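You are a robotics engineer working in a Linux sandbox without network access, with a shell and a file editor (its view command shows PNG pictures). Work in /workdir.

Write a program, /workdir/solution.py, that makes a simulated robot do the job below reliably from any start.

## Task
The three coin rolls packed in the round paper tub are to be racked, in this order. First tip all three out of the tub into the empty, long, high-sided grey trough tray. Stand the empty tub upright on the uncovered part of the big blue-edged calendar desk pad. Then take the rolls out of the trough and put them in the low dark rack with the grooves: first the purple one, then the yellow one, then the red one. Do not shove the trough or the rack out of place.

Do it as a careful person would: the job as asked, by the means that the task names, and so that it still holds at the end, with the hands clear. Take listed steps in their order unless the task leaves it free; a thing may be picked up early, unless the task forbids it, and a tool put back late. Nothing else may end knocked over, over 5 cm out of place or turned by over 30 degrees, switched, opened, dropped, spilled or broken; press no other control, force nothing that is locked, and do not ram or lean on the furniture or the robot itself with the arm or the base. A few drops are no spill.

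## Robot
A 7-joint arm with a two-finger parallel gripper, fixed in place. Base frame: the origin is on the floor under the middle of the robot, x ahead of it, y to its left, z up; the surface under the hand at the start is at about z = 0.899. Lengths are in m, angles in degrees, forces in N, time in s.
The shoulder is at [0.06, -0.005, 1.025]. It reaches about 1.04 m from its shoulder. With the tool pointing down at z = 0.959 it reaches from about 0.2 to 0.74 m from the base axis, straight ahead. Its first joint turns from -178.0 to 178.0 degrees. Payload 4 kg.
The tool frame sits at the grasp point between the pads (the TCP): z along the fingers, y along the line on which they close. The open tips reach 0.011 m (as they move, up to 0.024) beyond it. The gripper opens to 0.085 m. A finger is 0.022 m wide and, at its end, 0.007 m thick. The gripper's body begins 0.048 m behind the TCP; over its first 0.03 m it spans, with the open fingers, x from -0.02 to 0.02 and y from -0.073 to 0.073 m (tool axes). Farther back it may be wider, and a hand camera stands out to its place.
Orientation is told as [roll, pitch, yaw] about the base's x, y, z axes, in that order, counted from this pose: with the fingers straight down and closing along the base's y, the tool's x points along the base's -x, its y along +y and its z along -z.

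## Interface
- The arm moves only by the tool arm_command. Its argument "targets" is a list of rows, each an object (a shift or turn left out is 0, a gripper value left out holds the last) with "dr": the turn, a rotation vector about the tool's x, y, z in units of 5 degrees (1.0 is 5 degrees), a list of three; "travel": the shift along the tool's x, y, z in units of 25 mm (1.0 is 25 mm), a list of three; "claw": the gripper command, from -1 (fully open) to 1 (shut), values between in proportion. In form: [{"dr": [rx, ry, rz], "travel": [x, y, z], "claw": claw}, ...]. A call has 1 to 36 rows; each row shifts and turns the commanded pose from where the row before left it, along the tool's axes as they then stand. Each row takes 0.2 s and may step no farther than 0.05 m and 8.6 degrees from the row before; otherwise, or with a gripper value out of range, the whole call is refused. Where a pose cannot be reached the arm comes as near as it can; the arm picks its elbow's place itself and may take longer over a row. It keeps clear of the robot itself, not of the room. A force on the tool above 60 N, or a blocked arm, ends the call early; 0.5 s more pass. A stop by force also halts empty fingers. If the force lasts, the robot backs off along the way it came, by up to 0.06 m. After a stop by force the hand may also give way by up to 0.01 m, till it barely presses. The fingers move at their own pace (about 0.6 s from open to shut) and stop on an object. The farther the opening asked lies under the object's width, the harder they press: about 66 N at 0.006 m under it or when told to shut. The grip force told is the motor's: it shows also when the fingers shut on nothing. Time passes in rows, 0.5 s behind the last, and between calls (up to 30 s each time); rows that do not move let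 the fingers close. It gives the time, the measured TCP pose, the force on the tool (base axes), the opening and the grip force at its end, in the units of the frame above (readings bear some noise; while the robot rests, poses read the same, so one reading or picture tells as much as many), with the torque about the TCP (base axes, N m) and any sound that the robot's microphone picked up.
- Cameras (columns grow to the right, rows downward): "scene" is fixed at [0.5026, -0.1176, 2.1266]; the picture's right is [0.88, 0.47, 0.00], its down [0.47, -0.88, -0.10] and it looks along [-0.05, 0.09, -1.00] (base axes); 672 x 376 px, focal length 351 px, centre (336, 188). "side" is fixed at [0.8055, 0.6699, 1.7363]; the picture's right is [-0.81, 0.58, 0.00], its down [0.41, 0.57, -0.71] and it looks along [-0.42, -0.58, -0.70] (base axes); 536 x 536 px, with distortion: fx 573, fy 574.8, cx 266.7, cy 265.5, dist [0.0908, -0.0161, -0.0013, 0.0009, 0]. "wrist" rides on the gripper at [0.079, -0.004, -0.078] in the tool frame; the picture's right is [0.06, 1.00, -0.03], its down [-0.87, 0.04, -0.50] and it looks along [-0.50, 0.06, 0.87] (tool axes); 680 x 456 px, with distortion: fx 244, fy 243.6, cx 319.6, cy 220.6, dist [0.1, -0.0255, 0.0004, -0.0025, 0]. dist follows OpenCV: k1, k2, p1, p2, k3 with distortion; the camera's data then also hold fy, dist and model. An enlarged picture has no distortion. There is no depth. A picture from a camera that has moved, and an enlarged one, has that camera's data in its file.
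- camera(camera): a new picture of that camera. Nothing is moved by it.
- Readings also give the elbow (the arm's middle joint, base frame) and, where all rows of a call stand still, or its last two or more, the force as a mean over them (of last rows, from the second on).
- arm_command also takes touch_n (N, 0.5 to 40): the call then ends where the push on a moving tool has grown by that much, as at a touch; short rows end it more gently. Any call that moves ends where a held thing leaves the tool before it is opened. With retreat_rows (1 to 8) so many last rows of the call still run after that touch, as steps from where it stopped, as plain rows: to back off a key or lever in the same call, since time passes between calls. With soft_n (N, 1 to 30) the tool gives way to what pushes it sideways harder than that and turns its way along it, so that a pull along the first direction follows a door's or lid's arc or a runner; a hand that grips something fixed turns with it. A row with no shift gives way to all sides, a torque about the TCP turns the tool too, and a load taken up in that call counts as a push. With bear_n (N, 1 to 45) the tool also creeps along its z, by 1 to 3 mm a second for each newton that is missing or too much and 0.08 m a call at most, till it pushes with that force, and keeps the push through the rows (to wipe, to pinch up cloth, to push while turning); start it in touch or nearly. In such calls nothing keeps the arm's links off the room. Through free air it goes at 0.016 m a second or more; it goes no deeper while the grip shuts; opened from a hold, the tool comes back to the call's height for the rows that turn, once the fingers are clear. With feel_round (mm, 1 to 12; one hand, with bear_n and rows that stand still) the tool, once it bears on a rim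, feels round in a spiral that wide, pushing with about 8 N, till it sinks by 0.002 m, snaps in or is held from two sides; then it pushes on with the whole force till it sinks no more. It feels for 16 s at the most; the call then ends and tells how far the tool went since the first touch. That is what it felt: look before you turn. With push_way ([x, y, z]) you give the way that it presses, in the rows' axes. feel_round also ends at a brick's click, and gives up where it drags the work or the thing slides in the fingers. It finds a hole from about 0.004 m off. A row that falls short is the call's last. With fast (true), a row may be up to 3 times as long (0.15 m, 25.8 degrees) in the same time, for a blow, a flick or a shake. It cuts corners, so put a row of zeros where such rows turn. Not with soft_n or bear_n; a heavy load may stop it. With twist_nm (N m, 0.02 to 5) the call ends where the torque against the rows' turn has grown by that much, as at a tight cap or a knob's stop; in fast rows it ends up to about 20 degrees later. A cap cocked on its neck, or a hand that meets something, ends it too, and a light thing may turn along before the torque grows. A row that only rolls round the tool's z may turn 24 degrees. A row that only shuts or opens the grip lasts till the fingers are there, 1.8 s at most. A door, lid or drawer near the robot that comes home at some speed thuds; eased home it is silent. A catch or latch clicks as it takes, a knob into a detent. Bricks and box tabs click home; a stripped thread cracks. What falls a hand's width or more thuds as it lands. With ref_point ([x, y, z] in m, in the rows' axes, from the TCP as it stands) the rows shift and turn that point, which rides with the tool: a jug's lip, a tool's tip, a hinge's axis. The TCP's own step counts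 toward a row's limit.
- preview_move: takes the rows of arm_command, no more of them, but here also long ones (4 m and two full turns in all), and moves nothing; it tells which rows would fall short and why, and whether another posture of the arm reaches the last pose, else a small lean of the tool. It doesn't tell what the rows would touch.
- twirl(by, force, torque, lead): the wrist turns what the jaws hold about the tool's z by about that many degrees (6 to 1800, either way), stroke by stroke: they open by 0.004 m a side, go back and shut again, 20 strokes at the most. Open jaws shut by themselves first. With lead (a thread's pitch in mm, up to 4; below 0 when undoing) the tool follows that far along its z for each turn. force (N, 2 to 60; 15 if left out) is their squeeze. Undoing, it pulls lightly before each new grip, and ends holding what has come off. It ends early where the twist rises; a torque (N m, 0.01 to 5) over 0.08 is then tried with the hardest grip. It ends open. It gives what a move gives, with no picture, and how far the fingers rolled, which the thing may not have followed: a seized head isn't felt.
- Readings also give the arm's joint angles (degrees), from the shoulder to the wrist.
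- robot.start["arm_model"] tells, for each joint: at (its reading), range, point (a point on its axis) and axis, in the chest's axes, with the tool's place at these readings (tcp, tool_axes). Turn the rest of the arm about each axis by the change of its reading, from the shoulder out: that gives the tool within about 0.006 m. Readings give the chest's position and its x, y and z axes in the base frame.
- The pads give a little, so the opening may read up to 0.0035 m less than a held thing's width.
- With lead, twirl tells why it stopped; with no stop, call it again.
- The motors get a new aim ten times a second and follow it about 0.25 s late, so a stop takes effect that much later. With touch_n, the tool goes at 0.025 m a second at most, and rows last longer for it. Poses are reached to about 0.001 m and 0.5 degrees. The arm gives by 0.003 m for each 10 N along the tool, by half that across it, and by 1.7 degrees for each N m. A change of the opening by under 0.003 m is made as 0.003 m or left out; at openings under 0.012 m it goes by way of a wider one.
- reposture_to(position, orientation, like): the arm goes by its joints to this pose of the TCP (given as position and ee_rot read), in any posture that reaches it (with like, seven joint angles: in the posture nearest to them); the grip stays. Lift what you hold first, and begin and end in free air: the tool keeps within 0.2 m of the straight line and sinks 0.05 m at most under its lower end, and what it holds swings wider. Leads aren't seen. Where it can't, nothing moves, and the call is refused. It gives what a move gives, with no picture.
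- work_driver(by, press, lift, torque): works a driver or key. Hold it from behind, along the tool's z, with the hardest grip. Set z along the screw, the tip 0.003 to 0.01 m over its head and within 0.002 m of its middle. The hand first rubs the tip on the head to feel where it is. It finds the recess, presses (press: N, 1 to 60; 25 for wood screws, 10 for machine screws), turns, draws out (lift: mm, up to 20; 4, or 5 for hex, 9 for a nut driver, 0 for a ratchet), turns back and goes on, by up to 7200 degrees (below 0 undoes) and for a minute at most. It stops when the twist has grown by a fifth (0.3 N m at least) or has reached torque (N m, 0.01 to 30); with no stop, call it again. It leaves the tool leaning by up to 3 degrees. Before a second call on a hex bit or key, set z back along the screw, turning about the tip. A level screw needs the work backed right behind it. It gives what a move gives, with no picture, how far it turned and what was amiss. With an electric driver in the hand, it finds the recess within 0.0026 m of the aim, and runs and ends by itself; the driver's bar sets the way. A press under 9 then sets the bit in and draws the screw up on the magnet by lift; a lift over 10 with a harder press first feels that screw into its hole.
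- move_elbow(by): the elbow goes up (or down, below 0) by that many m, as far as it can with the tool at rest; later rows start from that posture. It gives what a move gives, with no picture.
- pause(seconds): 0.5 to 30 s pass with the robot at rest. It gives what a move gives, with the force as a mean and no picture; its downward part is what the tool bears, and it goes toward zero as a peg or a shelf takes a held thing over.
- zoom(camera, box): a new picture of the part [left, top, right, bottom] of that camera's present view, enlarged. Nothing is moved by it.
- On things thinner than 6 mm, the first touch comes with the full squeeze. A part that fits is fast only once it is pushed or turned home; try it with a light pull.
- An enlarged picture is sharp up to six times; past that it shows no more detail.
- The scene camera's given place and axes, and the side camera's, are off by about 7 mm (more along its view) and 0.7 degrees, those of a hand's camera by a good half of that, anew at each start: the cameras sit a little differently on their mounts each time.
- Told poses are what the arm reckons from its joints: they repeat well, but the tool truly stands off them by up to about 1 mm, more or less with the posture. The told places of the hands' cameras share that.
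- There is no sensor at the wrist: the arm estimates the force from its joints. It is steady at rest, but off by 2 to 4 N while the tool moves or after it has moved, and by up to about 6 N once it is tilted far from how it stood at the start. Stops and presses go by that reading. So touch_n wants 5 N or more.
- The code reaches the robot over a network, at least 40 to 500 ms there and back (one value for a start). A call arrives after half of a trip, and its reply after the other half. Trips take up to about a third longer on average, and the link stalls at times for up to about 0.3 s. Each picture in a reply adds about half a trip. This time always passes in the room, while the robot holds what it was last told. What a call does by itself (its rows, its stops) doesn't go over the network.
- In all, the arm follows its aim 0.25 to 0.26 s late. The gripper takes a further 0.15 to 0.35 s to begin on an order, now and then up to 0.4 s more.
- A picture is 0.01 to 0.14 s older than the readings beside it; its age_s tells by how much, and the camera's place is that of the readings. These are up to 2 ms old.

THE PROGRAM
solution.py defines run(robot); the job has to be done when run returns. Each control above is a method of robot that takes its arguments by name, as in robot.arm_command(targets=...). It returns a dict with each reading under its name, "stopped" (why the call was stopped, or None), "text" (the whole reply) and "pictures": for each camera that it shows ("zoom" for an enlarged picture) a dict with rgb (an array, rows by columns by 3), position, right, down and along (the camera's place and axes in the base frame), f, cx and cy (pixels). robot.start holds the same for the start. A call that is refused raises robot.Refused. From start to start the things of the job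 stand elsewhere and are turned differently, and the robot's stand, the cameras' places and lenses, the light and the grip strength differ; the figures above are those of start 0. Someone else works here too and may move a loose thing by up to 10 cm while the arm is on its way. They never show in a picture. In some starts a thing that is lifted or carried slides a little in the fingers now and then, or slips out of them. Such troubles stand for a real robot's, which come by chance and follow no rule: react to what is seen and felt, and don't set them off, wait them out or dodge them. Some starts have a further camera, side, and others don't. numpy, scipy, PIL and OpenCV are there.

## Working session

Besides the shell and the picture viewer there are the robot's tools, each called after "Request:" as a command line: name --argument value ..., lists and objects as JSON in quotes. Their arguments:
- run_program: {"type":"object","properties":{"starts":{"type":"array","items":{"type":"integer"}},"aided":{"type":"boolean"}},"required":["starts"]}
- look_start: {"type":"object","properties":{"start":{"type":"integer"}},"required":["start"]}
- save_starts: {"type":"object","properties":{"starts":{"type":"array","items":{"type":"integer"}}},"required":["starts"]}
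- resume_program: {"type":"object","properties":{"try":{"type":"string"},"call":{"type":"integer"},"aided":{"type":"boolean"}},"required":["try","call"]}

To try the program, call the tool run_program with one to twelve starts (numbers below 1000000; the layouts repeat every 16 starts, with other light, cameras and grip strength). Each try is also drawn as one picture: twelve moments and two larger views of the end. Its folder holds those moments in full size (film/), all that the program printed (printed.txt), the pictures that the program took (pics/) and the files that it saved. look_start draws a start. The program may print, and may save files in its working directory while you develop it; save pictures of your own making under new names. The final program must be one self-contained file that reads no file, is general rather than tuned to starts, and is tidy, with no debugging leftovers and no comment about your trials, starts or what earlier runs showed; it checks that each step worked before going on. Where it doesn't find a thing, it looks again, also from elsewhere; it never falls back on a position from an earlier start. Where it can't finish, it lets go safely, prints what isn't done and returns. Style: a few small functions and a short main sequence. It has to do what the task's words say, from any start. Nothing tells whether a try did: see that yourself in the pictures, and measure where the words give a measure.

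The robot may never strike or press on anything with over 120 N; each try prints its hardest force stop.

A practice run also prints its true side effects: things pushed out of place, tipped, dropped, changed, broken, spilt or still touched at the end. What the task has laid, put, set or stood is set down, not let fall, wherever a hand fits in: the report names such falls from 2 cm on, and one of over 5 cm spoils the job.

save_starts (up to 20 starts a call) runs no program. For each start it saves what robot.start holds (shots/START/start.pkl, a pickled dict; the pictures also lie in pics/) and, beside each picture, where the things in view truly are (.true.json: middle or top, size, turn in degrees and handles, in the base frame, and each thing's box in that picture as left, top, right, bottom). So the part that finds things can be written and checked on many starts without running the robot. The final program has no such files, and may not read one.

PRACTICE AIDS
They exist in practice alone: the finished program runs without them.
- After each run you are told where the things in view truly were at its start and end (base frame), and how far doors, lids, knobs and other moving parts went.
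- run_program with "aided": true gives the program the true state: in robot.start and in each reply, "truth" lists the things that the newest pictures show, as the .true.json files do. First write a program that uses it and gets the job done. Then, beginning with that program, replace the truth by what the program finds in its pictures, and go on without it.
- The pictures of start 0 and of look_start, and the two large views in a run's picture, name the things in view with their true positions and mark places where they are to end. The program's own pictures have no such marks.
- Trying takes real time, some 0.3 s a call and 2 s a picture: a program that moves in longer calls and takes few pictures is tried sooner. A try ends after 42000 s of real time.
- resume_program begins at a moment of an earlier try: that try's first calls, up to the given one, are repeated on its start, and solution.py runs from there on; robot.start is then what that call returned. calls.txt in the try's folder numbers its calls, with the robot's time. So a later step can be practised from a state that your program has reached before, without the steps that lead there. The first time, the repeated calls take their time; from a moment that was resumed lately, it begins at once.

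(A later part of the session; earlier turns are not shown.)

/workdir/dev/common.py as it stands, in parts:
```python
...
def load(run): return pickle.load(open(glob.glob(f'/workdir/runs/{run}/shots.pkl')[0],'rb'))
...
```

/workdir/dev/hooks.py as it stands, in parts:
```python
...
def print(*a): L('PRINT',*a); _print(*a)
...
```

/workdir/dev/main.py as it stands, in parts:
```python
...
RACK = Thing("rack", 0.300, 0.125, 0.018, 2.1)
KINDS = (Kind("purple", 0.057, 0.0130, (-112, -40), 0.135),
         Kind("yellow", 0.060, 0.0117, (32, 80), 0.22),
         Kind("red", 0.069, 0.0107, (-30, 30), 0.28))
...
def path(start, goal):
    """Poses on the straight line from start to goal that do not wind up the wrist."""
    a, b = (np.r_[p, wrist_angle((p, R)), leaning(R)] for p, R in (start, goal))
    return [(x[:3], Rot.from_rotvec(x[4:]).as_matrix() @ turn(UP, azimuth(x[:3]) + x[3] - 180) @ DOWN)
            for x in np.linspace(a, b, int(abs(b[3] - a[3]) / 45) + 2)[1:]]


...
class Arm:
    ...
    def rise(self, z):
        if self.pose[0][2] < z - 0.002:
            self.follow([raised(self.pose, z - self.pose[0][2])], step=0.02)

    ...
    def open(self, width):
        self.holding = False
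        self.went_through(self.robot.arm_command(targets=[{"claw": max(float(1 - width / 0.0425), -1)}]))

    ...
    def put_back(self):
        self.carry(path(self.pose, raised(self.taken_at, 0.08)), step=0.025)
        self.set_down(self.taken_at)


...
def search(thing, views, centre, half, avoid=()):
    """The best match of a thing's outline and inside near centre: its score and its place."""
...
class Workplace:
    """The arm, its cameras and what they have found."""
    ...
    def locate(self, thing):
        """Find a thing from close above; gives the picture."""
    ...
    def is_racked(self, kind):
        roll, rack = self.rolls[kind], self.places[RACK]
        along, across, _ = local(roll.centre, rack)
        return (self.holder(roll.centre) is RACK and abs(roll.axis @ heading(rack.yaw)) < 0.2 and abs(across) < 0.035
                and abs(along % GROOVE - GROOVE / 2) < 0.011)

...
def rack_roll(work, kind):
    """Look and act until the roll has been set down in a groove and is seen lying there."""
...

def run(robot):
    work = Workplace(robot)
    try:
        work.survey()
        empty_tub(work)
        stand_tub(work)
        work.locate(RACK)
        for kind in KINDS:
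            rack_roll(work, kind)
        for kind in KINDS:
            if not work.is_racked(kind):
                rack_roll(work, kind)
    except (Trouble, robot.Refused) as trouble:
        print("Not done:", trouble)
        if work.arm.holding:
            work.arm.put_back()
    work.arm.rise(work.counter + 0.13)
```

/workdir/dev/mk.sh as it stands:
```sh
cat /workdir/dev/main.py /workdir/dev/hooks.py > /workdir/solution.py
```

```bash
cd /workdir; python - <<'E'
import glob,re,numpy as np,pickle,os
for d in sorted(glob.glob('runs/0[2-4]*')):
    if not os.path.exists(d+'/shots.pkl'): continue
    t=open(d+'/log.txt').read()
    if 'NUDGED DROP' in t: continue
    try: S=pickle.load(open(d+'/shots.pkl','rb'))
    except Exception as e: continue
    if not isinstance(S,list): continue
    last={}
    m=re.search(r'^ *([\d.]+) +tub in hand',t,re.M); t0=float(m[1]) if m else 0
    for s in S:
        tr=s.get('truth',{})
        if not isinstance(tr,dict): continue
        for n,o in tr.items():
            p=np.array(o.get('centre') or o.get('top'))
            if n in last and np.linalg.norm(p-last[n])>0.012 and 'player' not in n:
                if ('roll' in n and 'tray' not in n or 'tub' in n) and s.get('clock',999)>t0: pass
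                else: print(d[5:],s.get('clock'),n,last[n],p)
            last[n]=p
E
```

```text
022_start125 11.5 desk pad [0.442 0.385 0.899] [0.472 0.562 0.898]
022_start125 31.3 desk pad [0.472 0.562 0.898] [0.442 0.385 0.899]
022_start125 83.2 desk pad [0.442 0.385 0.899] [0.472 0.562 0.898]
022_start125 89.3 desk pad [0.472 0.562 0.898] [0.442 0.385 0.899]
022_start33 11.8 desk pad [0.536 0.336 0.901] [0.59  0.507 0.899]
022_start33 35.1 desk pad [0.59  0.507 0.899] [0.536 0.336 0.901]
022_start33 98.3 desk pad [0.536 0.336 0.901] [0.59  0.507 0.899]
022_start33 108.5 desk pad [0.59  0.507 0.899] [0.536 0.336 0.901]
022_start35 5.0 desk pad [0.56  0.327 0.906] [0.616 0.498 0.904]
022_start35 25.3 desk pad [0.616 0.498 0.904] [0.56  0.327 0.906]
022_start35 80.1 desk pad [0.56  0.327 0.906] [0.616 0.498 0.904]
022_start35 87.7 desk pad [0.616 0.498 0.904] [0.56  0.327 0.906]
022_start36 4.4 desk pad [0.502 0.314 0.911] [0.542 0.489 0.909]
022_start36 23.6 desk pad [0.542 0.489 0.909] [0.502 0.314 0.911]
022_start36 77.0 desk pad [0.502 0.314 0.911] [0.542 0.49  0.909]
022_start36 86.6 desk pad [0.542 0.49  0.909] [0.502 0.315 0.911]
022_start37 10.2 desk pad [0.501 0.358 0.898] [0.551 0.531 0.897]
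022_start37 31.4 desk pad [0.551 0.531 0.897] [0.501 0.358 0.898]
022_start37 86.3 desk pad [0.501 0.358 0.898] [0.551 0.531 0.897]
022_start37 93.1 desk pad [0.551 0.531 0.897] [0.501 0.358 0.898]
022_start37 161.4 narrow tray [ 0.398 -0.089  0.92 ] [ 0.415 -0.088  0.92 ]
022_start37 195.0 narrow tray [ 0.415 -0.088  0.92 ] [ 0.434 -0.088  0.92 ]
022_start37 226.9 narrow tray [ 0.434 -0.088  0.92 ] [ 0.449 -0.086  0.92 ]
022_start38 11.5 desk pad [0.54  0.303 0.903] [0.601 0.472 0.902]
022_start38 34.9 desk pad [0.601 0.472 0.902] [0.54  0.303 0.903]
022_start38 99.5 desk pad [0.54  0.303 0.903] [0.601 0.472 0.902]
022_start38 111.1 desk pad [0.601 0.472 0.902] [0.54  0.303 0.903]
022_start39 33.2 desk pad [0.472 0.546 0.896] [0.452 0.367 0.898]
022_start39 90.2 desk pad [0.452 0.367 0.898] [0.472 0.546 0.896]
022_start39 98.6 desk pad [0.472 0.546 0.896] [0.452 0.367 0.898]
022_start39 156.5 narrow tray [ 0.393 -0.059  0.919] [ 0.378 -0.077  0.919]
022_start40 6.0 desk pad [0.49  0.355 0.91 ] [0.528 0.53  0.909]
022_start40 25.7 desk pad [0.528 0.53  0.909] [0.49  0.355 0.91 ]
022_start40 78.5 desk pad [0.49  0.355 0.91 ] [0.528 0.53  0.909]
022_start40 88.2 desk pad [0.528 0.53  0.909] [0.49  0.355 0.91 ]
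022_start41 8.7 desk pad [0.478 0.354 0.895] [0.497 0.532 0.894]
022_start41 30.3 desk pad [0.497 0.532 0.894] [0.478 0.354 0.895]
022_start41 91.8 desk pad [0.478 0.354 0.895] [0.497 0.532 0.894]
022_start41 99.1 desk pad [0.497 0.532 0.894] [0.478 0.354 0.895]
022_start43 32.1 desk pad [0.581 0.457 0.909] [0.526 0.286 0.911]
022_start43 87.8 desk pad [0.526 0.286 0.911] [0.581 0.457 0.909]
022_start43 101.5 desk pad [0.581 0.457 0.909] [0.526 0.286 0.911]
022_start43 258.0 pay out key [0.639 0.042 0.941] [0.644 0.08  0.941]
022_start43 258.0 plus five key [0.677 0.039 0.941] [0.682 0.084 0.941]
022_start43 258.0 ok key [ 0.634 -0.01   0.941] [0.649 0.028 0.941]
022_start43 258.0 plus ten key [ 0.672 -0.013  0.941] [0.687 0.032 0.941]
022_start43 258.0 card terminal [0.704 0.01  0.936] [0.714 0.061 0.936]
022_start43 258.0 card rack [ 0.678 -0.13   0.921] [ 0.859 -0.021  0.921]
022_start45 11.5 desk pad [0.442 0.385 0.899] [0.472 0.562 0.898]
022_start45 32.8 desk pad [0.472 0.562 0.898] [0.442 0.385 0.899]
022_start45 75.3 narrow tray [ 0.439 -0.038  0.921] [ 0.425 -0.041  0.921]
022_start45 130.4 narrow tray [ 0.425 -0.041  0.921] [ 0.429 -0.017  0.921]
022_start45 191.5 desk pad [0.442 0.385 0.899] [0.472 0.565 0.898]
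022_start45 275.8 desk pad [0.473 0.567 0.898] [0.443 0.389 0.899]
022_start45 295.6 desk pad [0.443 0.389 0.899] [0.473 0.567 0.898]
022_start45 298.6 desk pad [0.473 0.567 0.898] [0.443 0.389 0.899]
022_start47 11.3 desk pad [0.55  0.35  0.894] [0.603 0.521 0.892]
022_start47 33.1 desk pad [0.603 0.521 0.892] [0.55  0.35  0.894]
022_start47 88.3 desk pad [0.55  0.35  0.894] [0.603 0.521 0.892]
022_start47 97.7 desk pad [0.603 0.521 0.892] [0.55  0.35  0.894]
024_start37 10.2 desk pad [0.501 0.358 0.898] [0.551 0.531 0.897]
024_start37 31.4 desk pad [0.551 0.531 0.897] [0.501 0.358 0.898]
024_start44 6.2 desk pad [0.482 0.368 0.903] [0.511 0.545 0.902]
024_start44 31.6 desk pad [0.511 0.545 0.902] [0.482 0.368 0.903]
024_start44 91.5 desk pad [0.482 0.368 0.903] [0.511 0.545 0.902]
024_start44 103.6 desk pad [0.511 0.545 0.902] [0.482 0.368 0.903]
024_start45 11.5 desk pad [0.442 0.385 0.899] [0.472 0.562 0.898]
024_start45 33.1 desk pad [0.472 0.562 0.898] [0.442 0.385 0.899]
024_start47 11.3 desk pad [0.55  0.35  0.894] [0.603 0.521 0.892]
024_start47 33.3 desk pad [0.603 0.521 0.892] [0.55  0.35  0.894]
025_start37 10.2 desk pad [0.501 0.358 0.898] [0.551 0.531 0.897]
025_start37 31.4 desk pad [0.551 0.531 0.897] [0.501 0.358 0.898]
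025_start37 95.8 desk pad [0.501 0.358 0.898] [0.551 0.531 0.897]
025_start37 102.4 desk pad [0.551 0.531 0.897] [0.501 0.358 0.898]
025_start45 11.5 desk pad [0.442 0.385 0.899] [0.472 0.562 0.898]
025_start45 32.9 desk pad [0.472 0.562 0.898] [0.442 0.385 0.899]
025_start45 95.8 desk pad [0.442 0.385 0.899] [0.472 0.562 0.898]
025_start45 119.6 desk pad [0.472 0.562 0.898] [0.442 0.385 0.899]
025_start45 153.6 desk pad [0.442 0.385 0.899] [0.472 0.562 0.898]
025_start45 160.2 desk pad [0.472 0.562 0.898] [0.442 0.385 0.899]
025_start47 11.3 desk pad [0.55  0.35  0.894] [0.603 0.521 0.892]
025_start47 33.2 desk pad [0.603 0.521 0.892] [0.55  0.35  0.894]
025_start47 89.4 desk pad [0.55  0.35  0.894] [0.603 0.521 0.892]
025_start47 98.8 desk pad [0.603 0.521 0.892] [0.55  0.35  0.894]
028_start45 340.5 narrow tray [ 0.44  -0.039  0.921] [ 0.445 -0.025  0.921]
028_start45 360.8 narrow tray [ 0.445 -0.025  0.921] [ 0.45  -0.009  0.921]
028_start45 382.3 narrow tray [ 0.45  -0.009  0.921] [0.455 0.008 0.921]
028_start45 403.2 narrow tray [0.455 0.008 0.921] [0.46  0.024 0.921]
029_start45 301.1 narrow tray [ 0.439 -0.042  0.921] [ 0.437 -0.055  0.921]
030_start45 11.5 desk pad [0.442 0.385 0.899] [0.472 0.562 0.898]
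030_start45 32.9 desk pad [0.472 0.562 0.898] [0.442 0.385 0.899]
030_start45 94.8 desk pad [0.442 0.385 0.899] [0.472 0.562 0.898]
030_start45 101.8 desk pad [0.472 0.562 0.898] [0.442 0.385 0.899]
030_start48 5.9 desk pad [0.463 0.399 0.902] [0.499 0.575 0.901]
030_start48 28.9 desk pad [0.499 0.575 0.901] [0.463 0.399 0.902]
030_start48 93.0 desk pad [0.463 0.399 0.902] [0.499 0.575 0.901]
030_start48 103.0 desk pad [0.499 0.575 0.901] [0.464 0.399 0.902]
030_start49 11.8 desk pad [0.536 0.336 0.901] [0.59  0.507 0.899]
030_start49 31.8 desk pad [0.59  0.507 0.899] [0.536 0.336 0.901]
030_start49 88.0 desk pad [0.536 0.336 0.901] [0.59  0.507 0.899]
030_start49 97.5 desk pad [0.59  0.507 0.899] [0.536 0.336 0.901]
030_start58 5.8 desk pad [0.446 0.344 0.912] [0.47  0.522 0.91 ]
030_start58 33.9 desk pad [0.47  0.522 0.91 ] [0.446 0.344 0.912]
030_start58 110.5 desk pad [0.446 0.344 0.912] [0.47  0.522 0.91 ]
030_start58 120.2 desk pad [0.47  0.522 0.91 ] [0.446 0.344 0.912]
030_start60 5.0 desk pad [0.482 0.368 0.903] [0.511 0.545 0.902]
030_start60 30.5 desk pad [0.511 0.545 0.902] [0.482 0.368 0.903]
030_start60 108.1 desk pad [0.482 0.368 0.903] [0.511 0.545 0.902]
030_start60 118.2 desk pad [0.511 0.545 0.902] [0.482 0.368 0.903]
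030_start62 11.4 desk pad [0.506 0.265 0.902] [0.564 0.435 0.901]
030_start62 29.7 desk pad [0.564 0.435 0.901] [0.506 0.265 0.902]
030_start62 82.1 desk pad [0.506 0.265 0.902] [0.564 0.435 0.901]
030_start62 87.8 desk pad [0.564 0.435 0.901] [0.506 0.265 0.902]
032_start50 11.4 desk pad [0.545 0.324 0.893] [0.584 0.499 0.891]
032_start50 35.6 desk pad [0.584 0.499 0.891] [0.545 0.324 0.893]
032_start50 94.0 desk pad [0.545 0.324 0.893] [0.584 0.499 0.891]
032_start50 107.9 desk pad [0.584 0.499 0.891] [0.545 0.324 0.893]
032_start51 7.0 desk pad [0.56  0.327 0.906] [0.616 0.498 0.904]
032_start51 31.6 desk pad [0.616 0.498 0.904] [0.56  0.327 0.906]
032_start51 134.7 desk pad [0.56  0.327 0.906] [0.616 0.498 0.904]
032_start51 144.8 desk pad [0.616 0.498 0.904] [0.56  0.327 0.906]
032_start52 11.0 desk pad [0.502 0.314 0.911] [0.542 0.489 0.909]
032_start52 33.5 desk pad [0.542 0.489 0.909] [0.502 0.314 0.911]
032_start52 85.0 desk pad [0.502 0.314 0.911] [0.542 0.489 0.909]
032_start52 95.3 desk pad [0.542 0.489 0.909] [0.502 0.314 0.911]
032_start53 11.4 desk pad [0.501 0.358 0.898] [0.551 0.531 0.897]
032_start53 33.0 desk pad [0.551 0.531 0.897] [0.501 0.358 0.898]
032_start53 88.5 desk pad [0.501 0.358 0.898] [0.551 0.531 0.897]
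032_start53 97.8 desk pad [0.551 0.531 0.897] [0.501 0.358 0.898]
032_start54 11.3 desk pad [0.54  0.303 0.903] [0.601 0.472 0.902]
032_start54 36.8 desk pad [0.601 0.472 0.902] [0.54  0.303 0.903]
032_start54 100.1 desk pad [0.54  0.303 0.903] [0.601 0.472 0.902]
032_start54 111.2 desk pad [0.601 0.472 0.902] [0.54  0.303 0.903]
032_start59 10.2 desk pad [0.526 0.286 0.911] [0.581 0.457 0.909]
032_start59 32.7 desk pad [0.581 0.457 0.909] [0.526 0.286 0.911]
032_start59 84.1 desk pad [0.526 0.286 0.911] [0.581 0.457 0.909]
032_start59 91.0 desk pad [0.581 0.457 0.909] [0.526 0.286 0.911]
035_start55 11.3 desk pad [0.452 0.367 0.898] [0.472 0.546 0.896]
035_start55 33.9 desk pad [0.472 0.546 0.896] [0.452 0.367 0.898]
035_start55 95.1 desk pad [0.452 0.367 0.898] [0.472 0.546 0.896]
035_start55 103.0 desk pad [0.472 0.546 0.896] [0.452 0.367 0.898]
035_start56 10.8 desk pad [0.49  0.355 0.91 ] [0.528 0.53  0.909]
035_start56 33.0 desk pad [0.528 0.53  0.909] [0.49  0.355 0.91 ]
035_start56 93.2 desk pad [0.49  0.355 0.91 ] [0.528 0.53  0.909]
035_start56 104.5 desk pad [0.528 0.53  0.909] [0.49  0.355 0.91 ]
035_start57 32.8 desk pad [0.497 0.532 0.894] [0.478 0.354 0.895]
035_start57 85.0 desk pad [0.478 0.354 0.895] [0.497 0.532 0.894]
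035_start57 92.3 desk pad [0.497 0.532 0.894] [0.478 0.354 0.895]
035_start61 11.8 desk pad [0.442 0.385 0.899] [0.472 0.562 0.898]
035_start61 35.0 desk pad [0.472 0.562 0.898] [0.442 0.385 0.899]
035_start61 54.5 desk pad [0.442 0.385 0.899] [0.472 0.562 0.898]
035_start61 57.5 desk pad [0.472 0.562 0.898] [0.442 0.385 0.899]
035_start63 10.1 desk pad [0.55  0.35  0.894] [0.603 0.521 0.892]
035_start63 32.2 desk pad [0.603 0.521 0.892] [0.55  0.35  0.894]
035_start63 40.0 desk pad [0.55  0.35  0.894] [0.603 0.521 0.892]
035_start63 47.1 desk pad [0.603 0.521 0.892] [0.55  0.35  0.894]
035_start63 112.7 desk pad [0.55  0.35  0.894] [0.603 0.521 0.892]
035_start63 123.6 desk pad [0.603 0.521 0.892] [0.55  0.35  0.894]
035_start64 5.8 desk pad [0.463 0.399 0.902] [0.498 0.575 0.901]
035_start64 27.2 desk pad [0.498 0.575 0.901] [0.463 0.399 0.902]
035_start64 83.4 desk pad [0.463 0.399 0.902] [0.498 0.575 0.901]
035_start64 93.0 desk pad [0.498 0.575 0.901] [0.463 0.399 0.902]
035_start65 7.8 desk pad [0.536 0.336 0.901] [0.59  0.507 0.899]
035_start65 30.1 desk pad [0.59  0.507 0.899] [0.536 0.336 0.901]
035_start65 85.7 desk pad [0.536 0.336 0.901] [0.59  0.507 0.899]
035_start65 95.9 desk pad [0.59  0.507 0.899] [0.536 0.336 0.901]
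035_start66 7.4 desk pad [0.545 0.324 0.893] [0.584 0.499 0.891]
035_start66 31.2 desk pad [0.584 0.499 0.891] [0.545 0.324 0.893]
035_start66 89.8 desk pad [0.545 0.324 0.893] [0.584 0.499 0.891]
035_start66 103.5 desk pad [0.584 0.499 0.891] [0.545 0.324 0.893]
035_start67 4.6 desk pad [0.56  0.327 0.906] [0.616 0.498 0.904]
035_start67 26.5 desk pad [0.616 0.498 0.904] [0.56  0.327 0.906]
035_start67 77.7 desk pad [0.56  0.327 0.906] [0.616 0.498 0.904]
035_start67 86.9 desk pad [0.616 0.498 0.904] [0.56  0.327 0.906]
035_start68 7.0 desk pad [0.501 0.315 0.911] [0.542 0.49  0.909]
035_start68 31.1 desk pad [0.542 0.49  0.909] [0.501 0.315 0.911]
035_start68 87.2 desk pad [0.501 0.315 0.911] [0.542 0.49  0.909]
035_start68 98.4 desk pad [0.542 0.49  0.909] [0.501 0.315 0.911]
035_start69 11.6 desk pad [0.501 0.358 0.898] [0.551 0.531 0.897]
035_start69 32.8 desk pad [0.551 0.531 0.897] [0.501 0.358 0.898]
035_start69 89.7 desk pad [0.501 0.358 0.898] [0.551 0.531 0.897]
035_start69 98.5 desk pad [0.551 0.531 0.897] [0.501 0.358 0.898]
035_start70 6.7 desk pad [0.54  0.303 0.903] [0.601 0.472 0.902]
035_start70 29.3 desk pad [0.601 0.472 0.902] [0.54  0.303 0.903]
035_start70 88.3 desk pad [0.54  0.303 0.903] [0.601 0.472 0.902]
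035_start70 100.1 desk pad [0.601 0.472 0.902] [0.54  0.303 0.903]
036_start61 11.9 desk pad [0.442 0.385 0.899] [0.472 0.562 0.898]
036_start61 34.7 desk pad [0.472 0.562 0.898] [0.442 0.385 0.899]
036_start61 97.6 desk pad [0.442 0.385 0.899] [0.472 0.562 0.898]
036_start61 105.1 desk pad [0.472 0.562 0.898] [0.442 0.385 0.899]
036_start71 6.2 desk pad [0.452 0.367 0.898] [0.472 0.546 0.896]
036_start71 29.6 desk pad [0.472 0.546 0.896] [0.452 0.367 0.898]
036_start71 87.6 desk pad [0.452 0.367 0.898] [0.472 0.546 0.896]
036_start71 96.3 desk pad [0.472 0.546 0.896] [0.452 0.367 0.898]
036_start72 5.7 desk pad [0.49  0.355 0.91 ] [0.528 0.53  0.909]
036_start72 27.6 desk pad [0.528 0.53  0.909] [0.49  0.355 0.91 ]
036_start72 89.1 desk pad [0.49  0.355 0.91 ] [0.528 0.53  0.909]
036_start72 100.4 desk pad [0.528 0.53  0.909] [0.49  0.355 0.91 ]
036_start73 12.3 desk pad [0.478 0.354 0.895] [0.497 0.532 0.894]
036_start73 35.4 desk pad [0.497 0.532 0.894] [0.478 0.354 0.895]
036_start73 95.9 desk pad [0.478 0.354 0.895] [0.497 0.532 0.894]
036_start73 103.8 desk pad [0.497 0.532 0.894] [0.478 0.354 0.895]
036_start74 11.0 desk pad [0.446 0.344 0.912] [0.47  0.522 0.91 ]
036_start74 38.9 desk pad [0.47  0.522 0.91 ] [0.446 0.344 0.912]
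036_start74 102.4 desk pad [0.446 0.344 0.912] [0.47  0.522 0.91 ]
036_start74 109.4 desk pad [0.47  0.522 0.91 ] [0.446 0.344 0.912]
036_start75 12.1 desk pad [0.526 0.286 0.911] [0.581 0.457 0.909]
036_start75 37.3 desk pad [0.581 0.457 0.909] [0.526 0.286 0.911]
036_start75 100.5 desk pad [0.526 0.286 0.911] [0.581 0.457 0.909]
036_start75 108.8 desk pad [0.581 0.457 0.909] [0.526 0.286 0.911]
036_start76 12.1 desk pad [0.482 0.368 0.903] [0.511 0.545 0.902]
036_start76 39.9 desk pad [0.511 0.545 0.902] [0.482 0.368 0.903]
036_start76 86.5 narrow tray [ 0.42  -0.083  0.925] [ 0.421 -0.096  0.925]
036_start76 106.7 desk pad [0.482 0.368 0.903] [0.511 0.545 0.902]
036_start76 118.1 desk pad [0.511 0.545 0.902] [0.482 0.368 0.903]
036_start77 12.3 desk pad [0.442 0.385 0.899] [0.472 0.562 0.898]
036_start77 35.9 desk pad [0.472 0.562 0.898] [0.442 0.385 0.899]
036_start77 93.4 desk pad [0.442 0.385 0.899] [0.472 0.562 0.898]
036_start77 103.6 desk pad [0.472 0.562 0.898] [0.442 0.385 0.899]
036_start78 11.0 desk pad [0.506 0.265 0.902] [0.564 0.435 0.901]
036_start78 31.6 desk pad [0.564 0.435 0.901] [0.506 0.265 0.902]
036_start78 82.7 desk pad [0.506 0.265 0.902] [0.564 0.435 0.901]
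036_start78 89.5 desk pad [0.564 0.435 0.901] [0.506 0.265 0.902]
036_start79 9.8 desk pad [0.55  0.35  0.894] [0.603 0.521 0.892]
036_start79 33.0 desk pad [0.603 0.521 0.892] [0.55  0.35  0.894]
036_start79 86.2 desk pad [0.55  0.35  0.894] [0.603 0.521 0.892]
036_start79 96.5 desk pad [0.603 0.521 0.892] [0.55  0.35  0.894]
036_start80 10.9 desk pad [0.463 0.399 0.902] [0.499 0.575 0.901]
036_start80 32.5 desk pad [0.499 0.575 0.901] [0.463 0.399 0.902]
036_start80 91.8 desk pad [0.463 0.399 0.902] [0.499 0.575 0.901]
036_start80 101.3 desk pad [0.499 0.575 0.901] [0.464 0.399 0.902]
036_start81 11.7 desk pad [0.536 0.336 0.901] [0.59  0.507 0.899]
036_start81 33.2 desk pad [0.59  0.507 0.899] [0.536 0.336 0.901]
036_start81 84.3 desk pad [0.536 0.336 0.901] [0.59  0.507 0.899]
036_start81 96.2 desk pad [0.59  0.507 0.899] [0.536 0.336 0.901]
039_start76 14.4 desk pad [0.482 0.368 0.903] [0.511 0.545 0.902]
039_start76 51.3 desk pad [0.511 0.545 0.902] [0.482 0.368 0.903]
039_start76 127.0 desk pad [0.482 0.368 0.903] [0.511 0.545 0.902]
039_start76 141.5 desk pad [0.511 0.545 0.902] [0.482 0.368 0.903]
039_start82 13.9 desk pad [0.545 0.324 0.893] [0.584 0.499 0.891]
039_start82 45.5 desk pad [0.584 0.499 0.891] [0.545 0.324 0.893]
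039_start82 108.9 desk pad [0.545 0.324 0.893] [0.584 0.499 0.891]
039_start82 124.3 desk pad [0.584 0.499 0.891] [0.545 0.324 0.893]
039_start87 12.5 desk pad [0.452 0.367 0.898] [0.472 0.546 0.896]
039_start87 41.1 desk pad [0.472 0.546 0.896] [0.452 0.367 0.898]
039_start87 104.8 desk pad [0.452 0.367 0.898] [0.472 0.546 0.896]
039_start87 117.8 desk pad [0.472 0.546 0.896] [0.452 0.367 0.898]
039_start88 9.9 desk pad [0.49  0.355 0.91 ] [0.528 0.53  0.909]
039_start88 39.0 desk pad [0.528 0.53  0.909] [0.49  0.355 0.91 ]
039_start88 104.1 desk pad [0.49  0.355 0.91 ] [0.528 0.53  0.909]
039_start88 117.5 desk pad [0.528 0.53  0.909] [0.49  0.355 0.91 ]
039_start89 12.7 desk pad [0.478 0.354 0.895] [0.497 0.532 0.894]
039_start89 41.6 desk pad [0.497 0.532 0.894] [0.478 0.354 0.895]
039_start89 100.7 desk pad [0.478 0.354 0.895] [0.497 0.532 0.894]
039_start89 112.8 desk pad [0.497 0.532 0.894] [0.478 0.354 0.895]
039_start90 9.9 desk pad [0.446 0.344 0.912] [0.47  0.522 0.91 ]
039_start90 49.8 desk pad [0.47  0.522 0.91 ] [0.446 0.344 0.912]
039_start90 130.2 desk pad [0.446 0.344 0.912] [0.47  0.522 0.91 ]
039_start90 144.3 desk pad [0.47  0.522 0.91 ] [0.446 0.344 0.912]
040_start61 14.2 desk pad [0.442 0.385 0.899] [0.472 0.562 0.898]
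040_start61 47.0 desk pad [0.472 0.562 0.898] [0.442 0.385 0.899]
040_start61 114.2 desk pad [0.442 0.385 0.899] [0.472 0.562 0.898]
040_start61 127.0 desk pad [0.472 0.562 0.898] [0.442 0.385 0.899]
040_start73 14.9 desk pad [0.478 0.354 0.895] [0.497 0.532 0.894]
040_start73 48.7 desk pad [0.497 0.532 0.894] [0.478 0.354 0.895]
040_start73 119.8 desk pad [0.478 0.354 0.895] [0.497 0.533 0.894]
040_start73 133.2 desk pad [0.497 0.533 0.894] [0.478 0.354 0.895]
```

```bash
cd /workdir; cp dev/main.py dev/main_v7.py; python - <<'E'
s=open('dev/main.py').read()
i=s.index('def run(robot):')
s=s[:i]+'''def rack_rolls(work):
    """Rack the rolls in their order, then lay back any that the last picture shows out of its groove."""
    work.locate(RACK)
    for kind in KINDS:
        rack_roll(work, kind)
    for kind in KINDS:
        if not work.is_racked(kind):
            rack_roll(work, kind)


# ---------------------------------------------------------------- the job

def run(robot):
    work = Workplace(robot)
    steps = [("measuring the counter", Workplace.survey),
             ("tipping the rolls into the trough", empty_tub),
             ("standing the tub on the desk pad", stand_tub),
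             ("racking the rolls", rack_rolls)]
    for done, (_, step) in enumerate(steps):
        try:
            step(work)
        except (Trouble, robot.Refused) as trouble:
            print(f"Stopped: {trouble}. Not done: {', '.join(name for name, _ in steps[done:])}.")
            break
    if work.arm.holding:
        work.arm.put_back()
    work.arm.rise(work.counter + 0.13)
'''
open('dev/main.py','w').write(s)
E
cp dev/main.py solution.py; python -m pyflakes solution.py 2>&1 | head; awk 'length>120' solution.py | cut -c1-60
```

```text
python3.13: No module named pyflakes
            return points[area][np.argmax(np.minimum(room[ar
        return Roll(kind, np.array([x / 1000, y / 1000, rest
```

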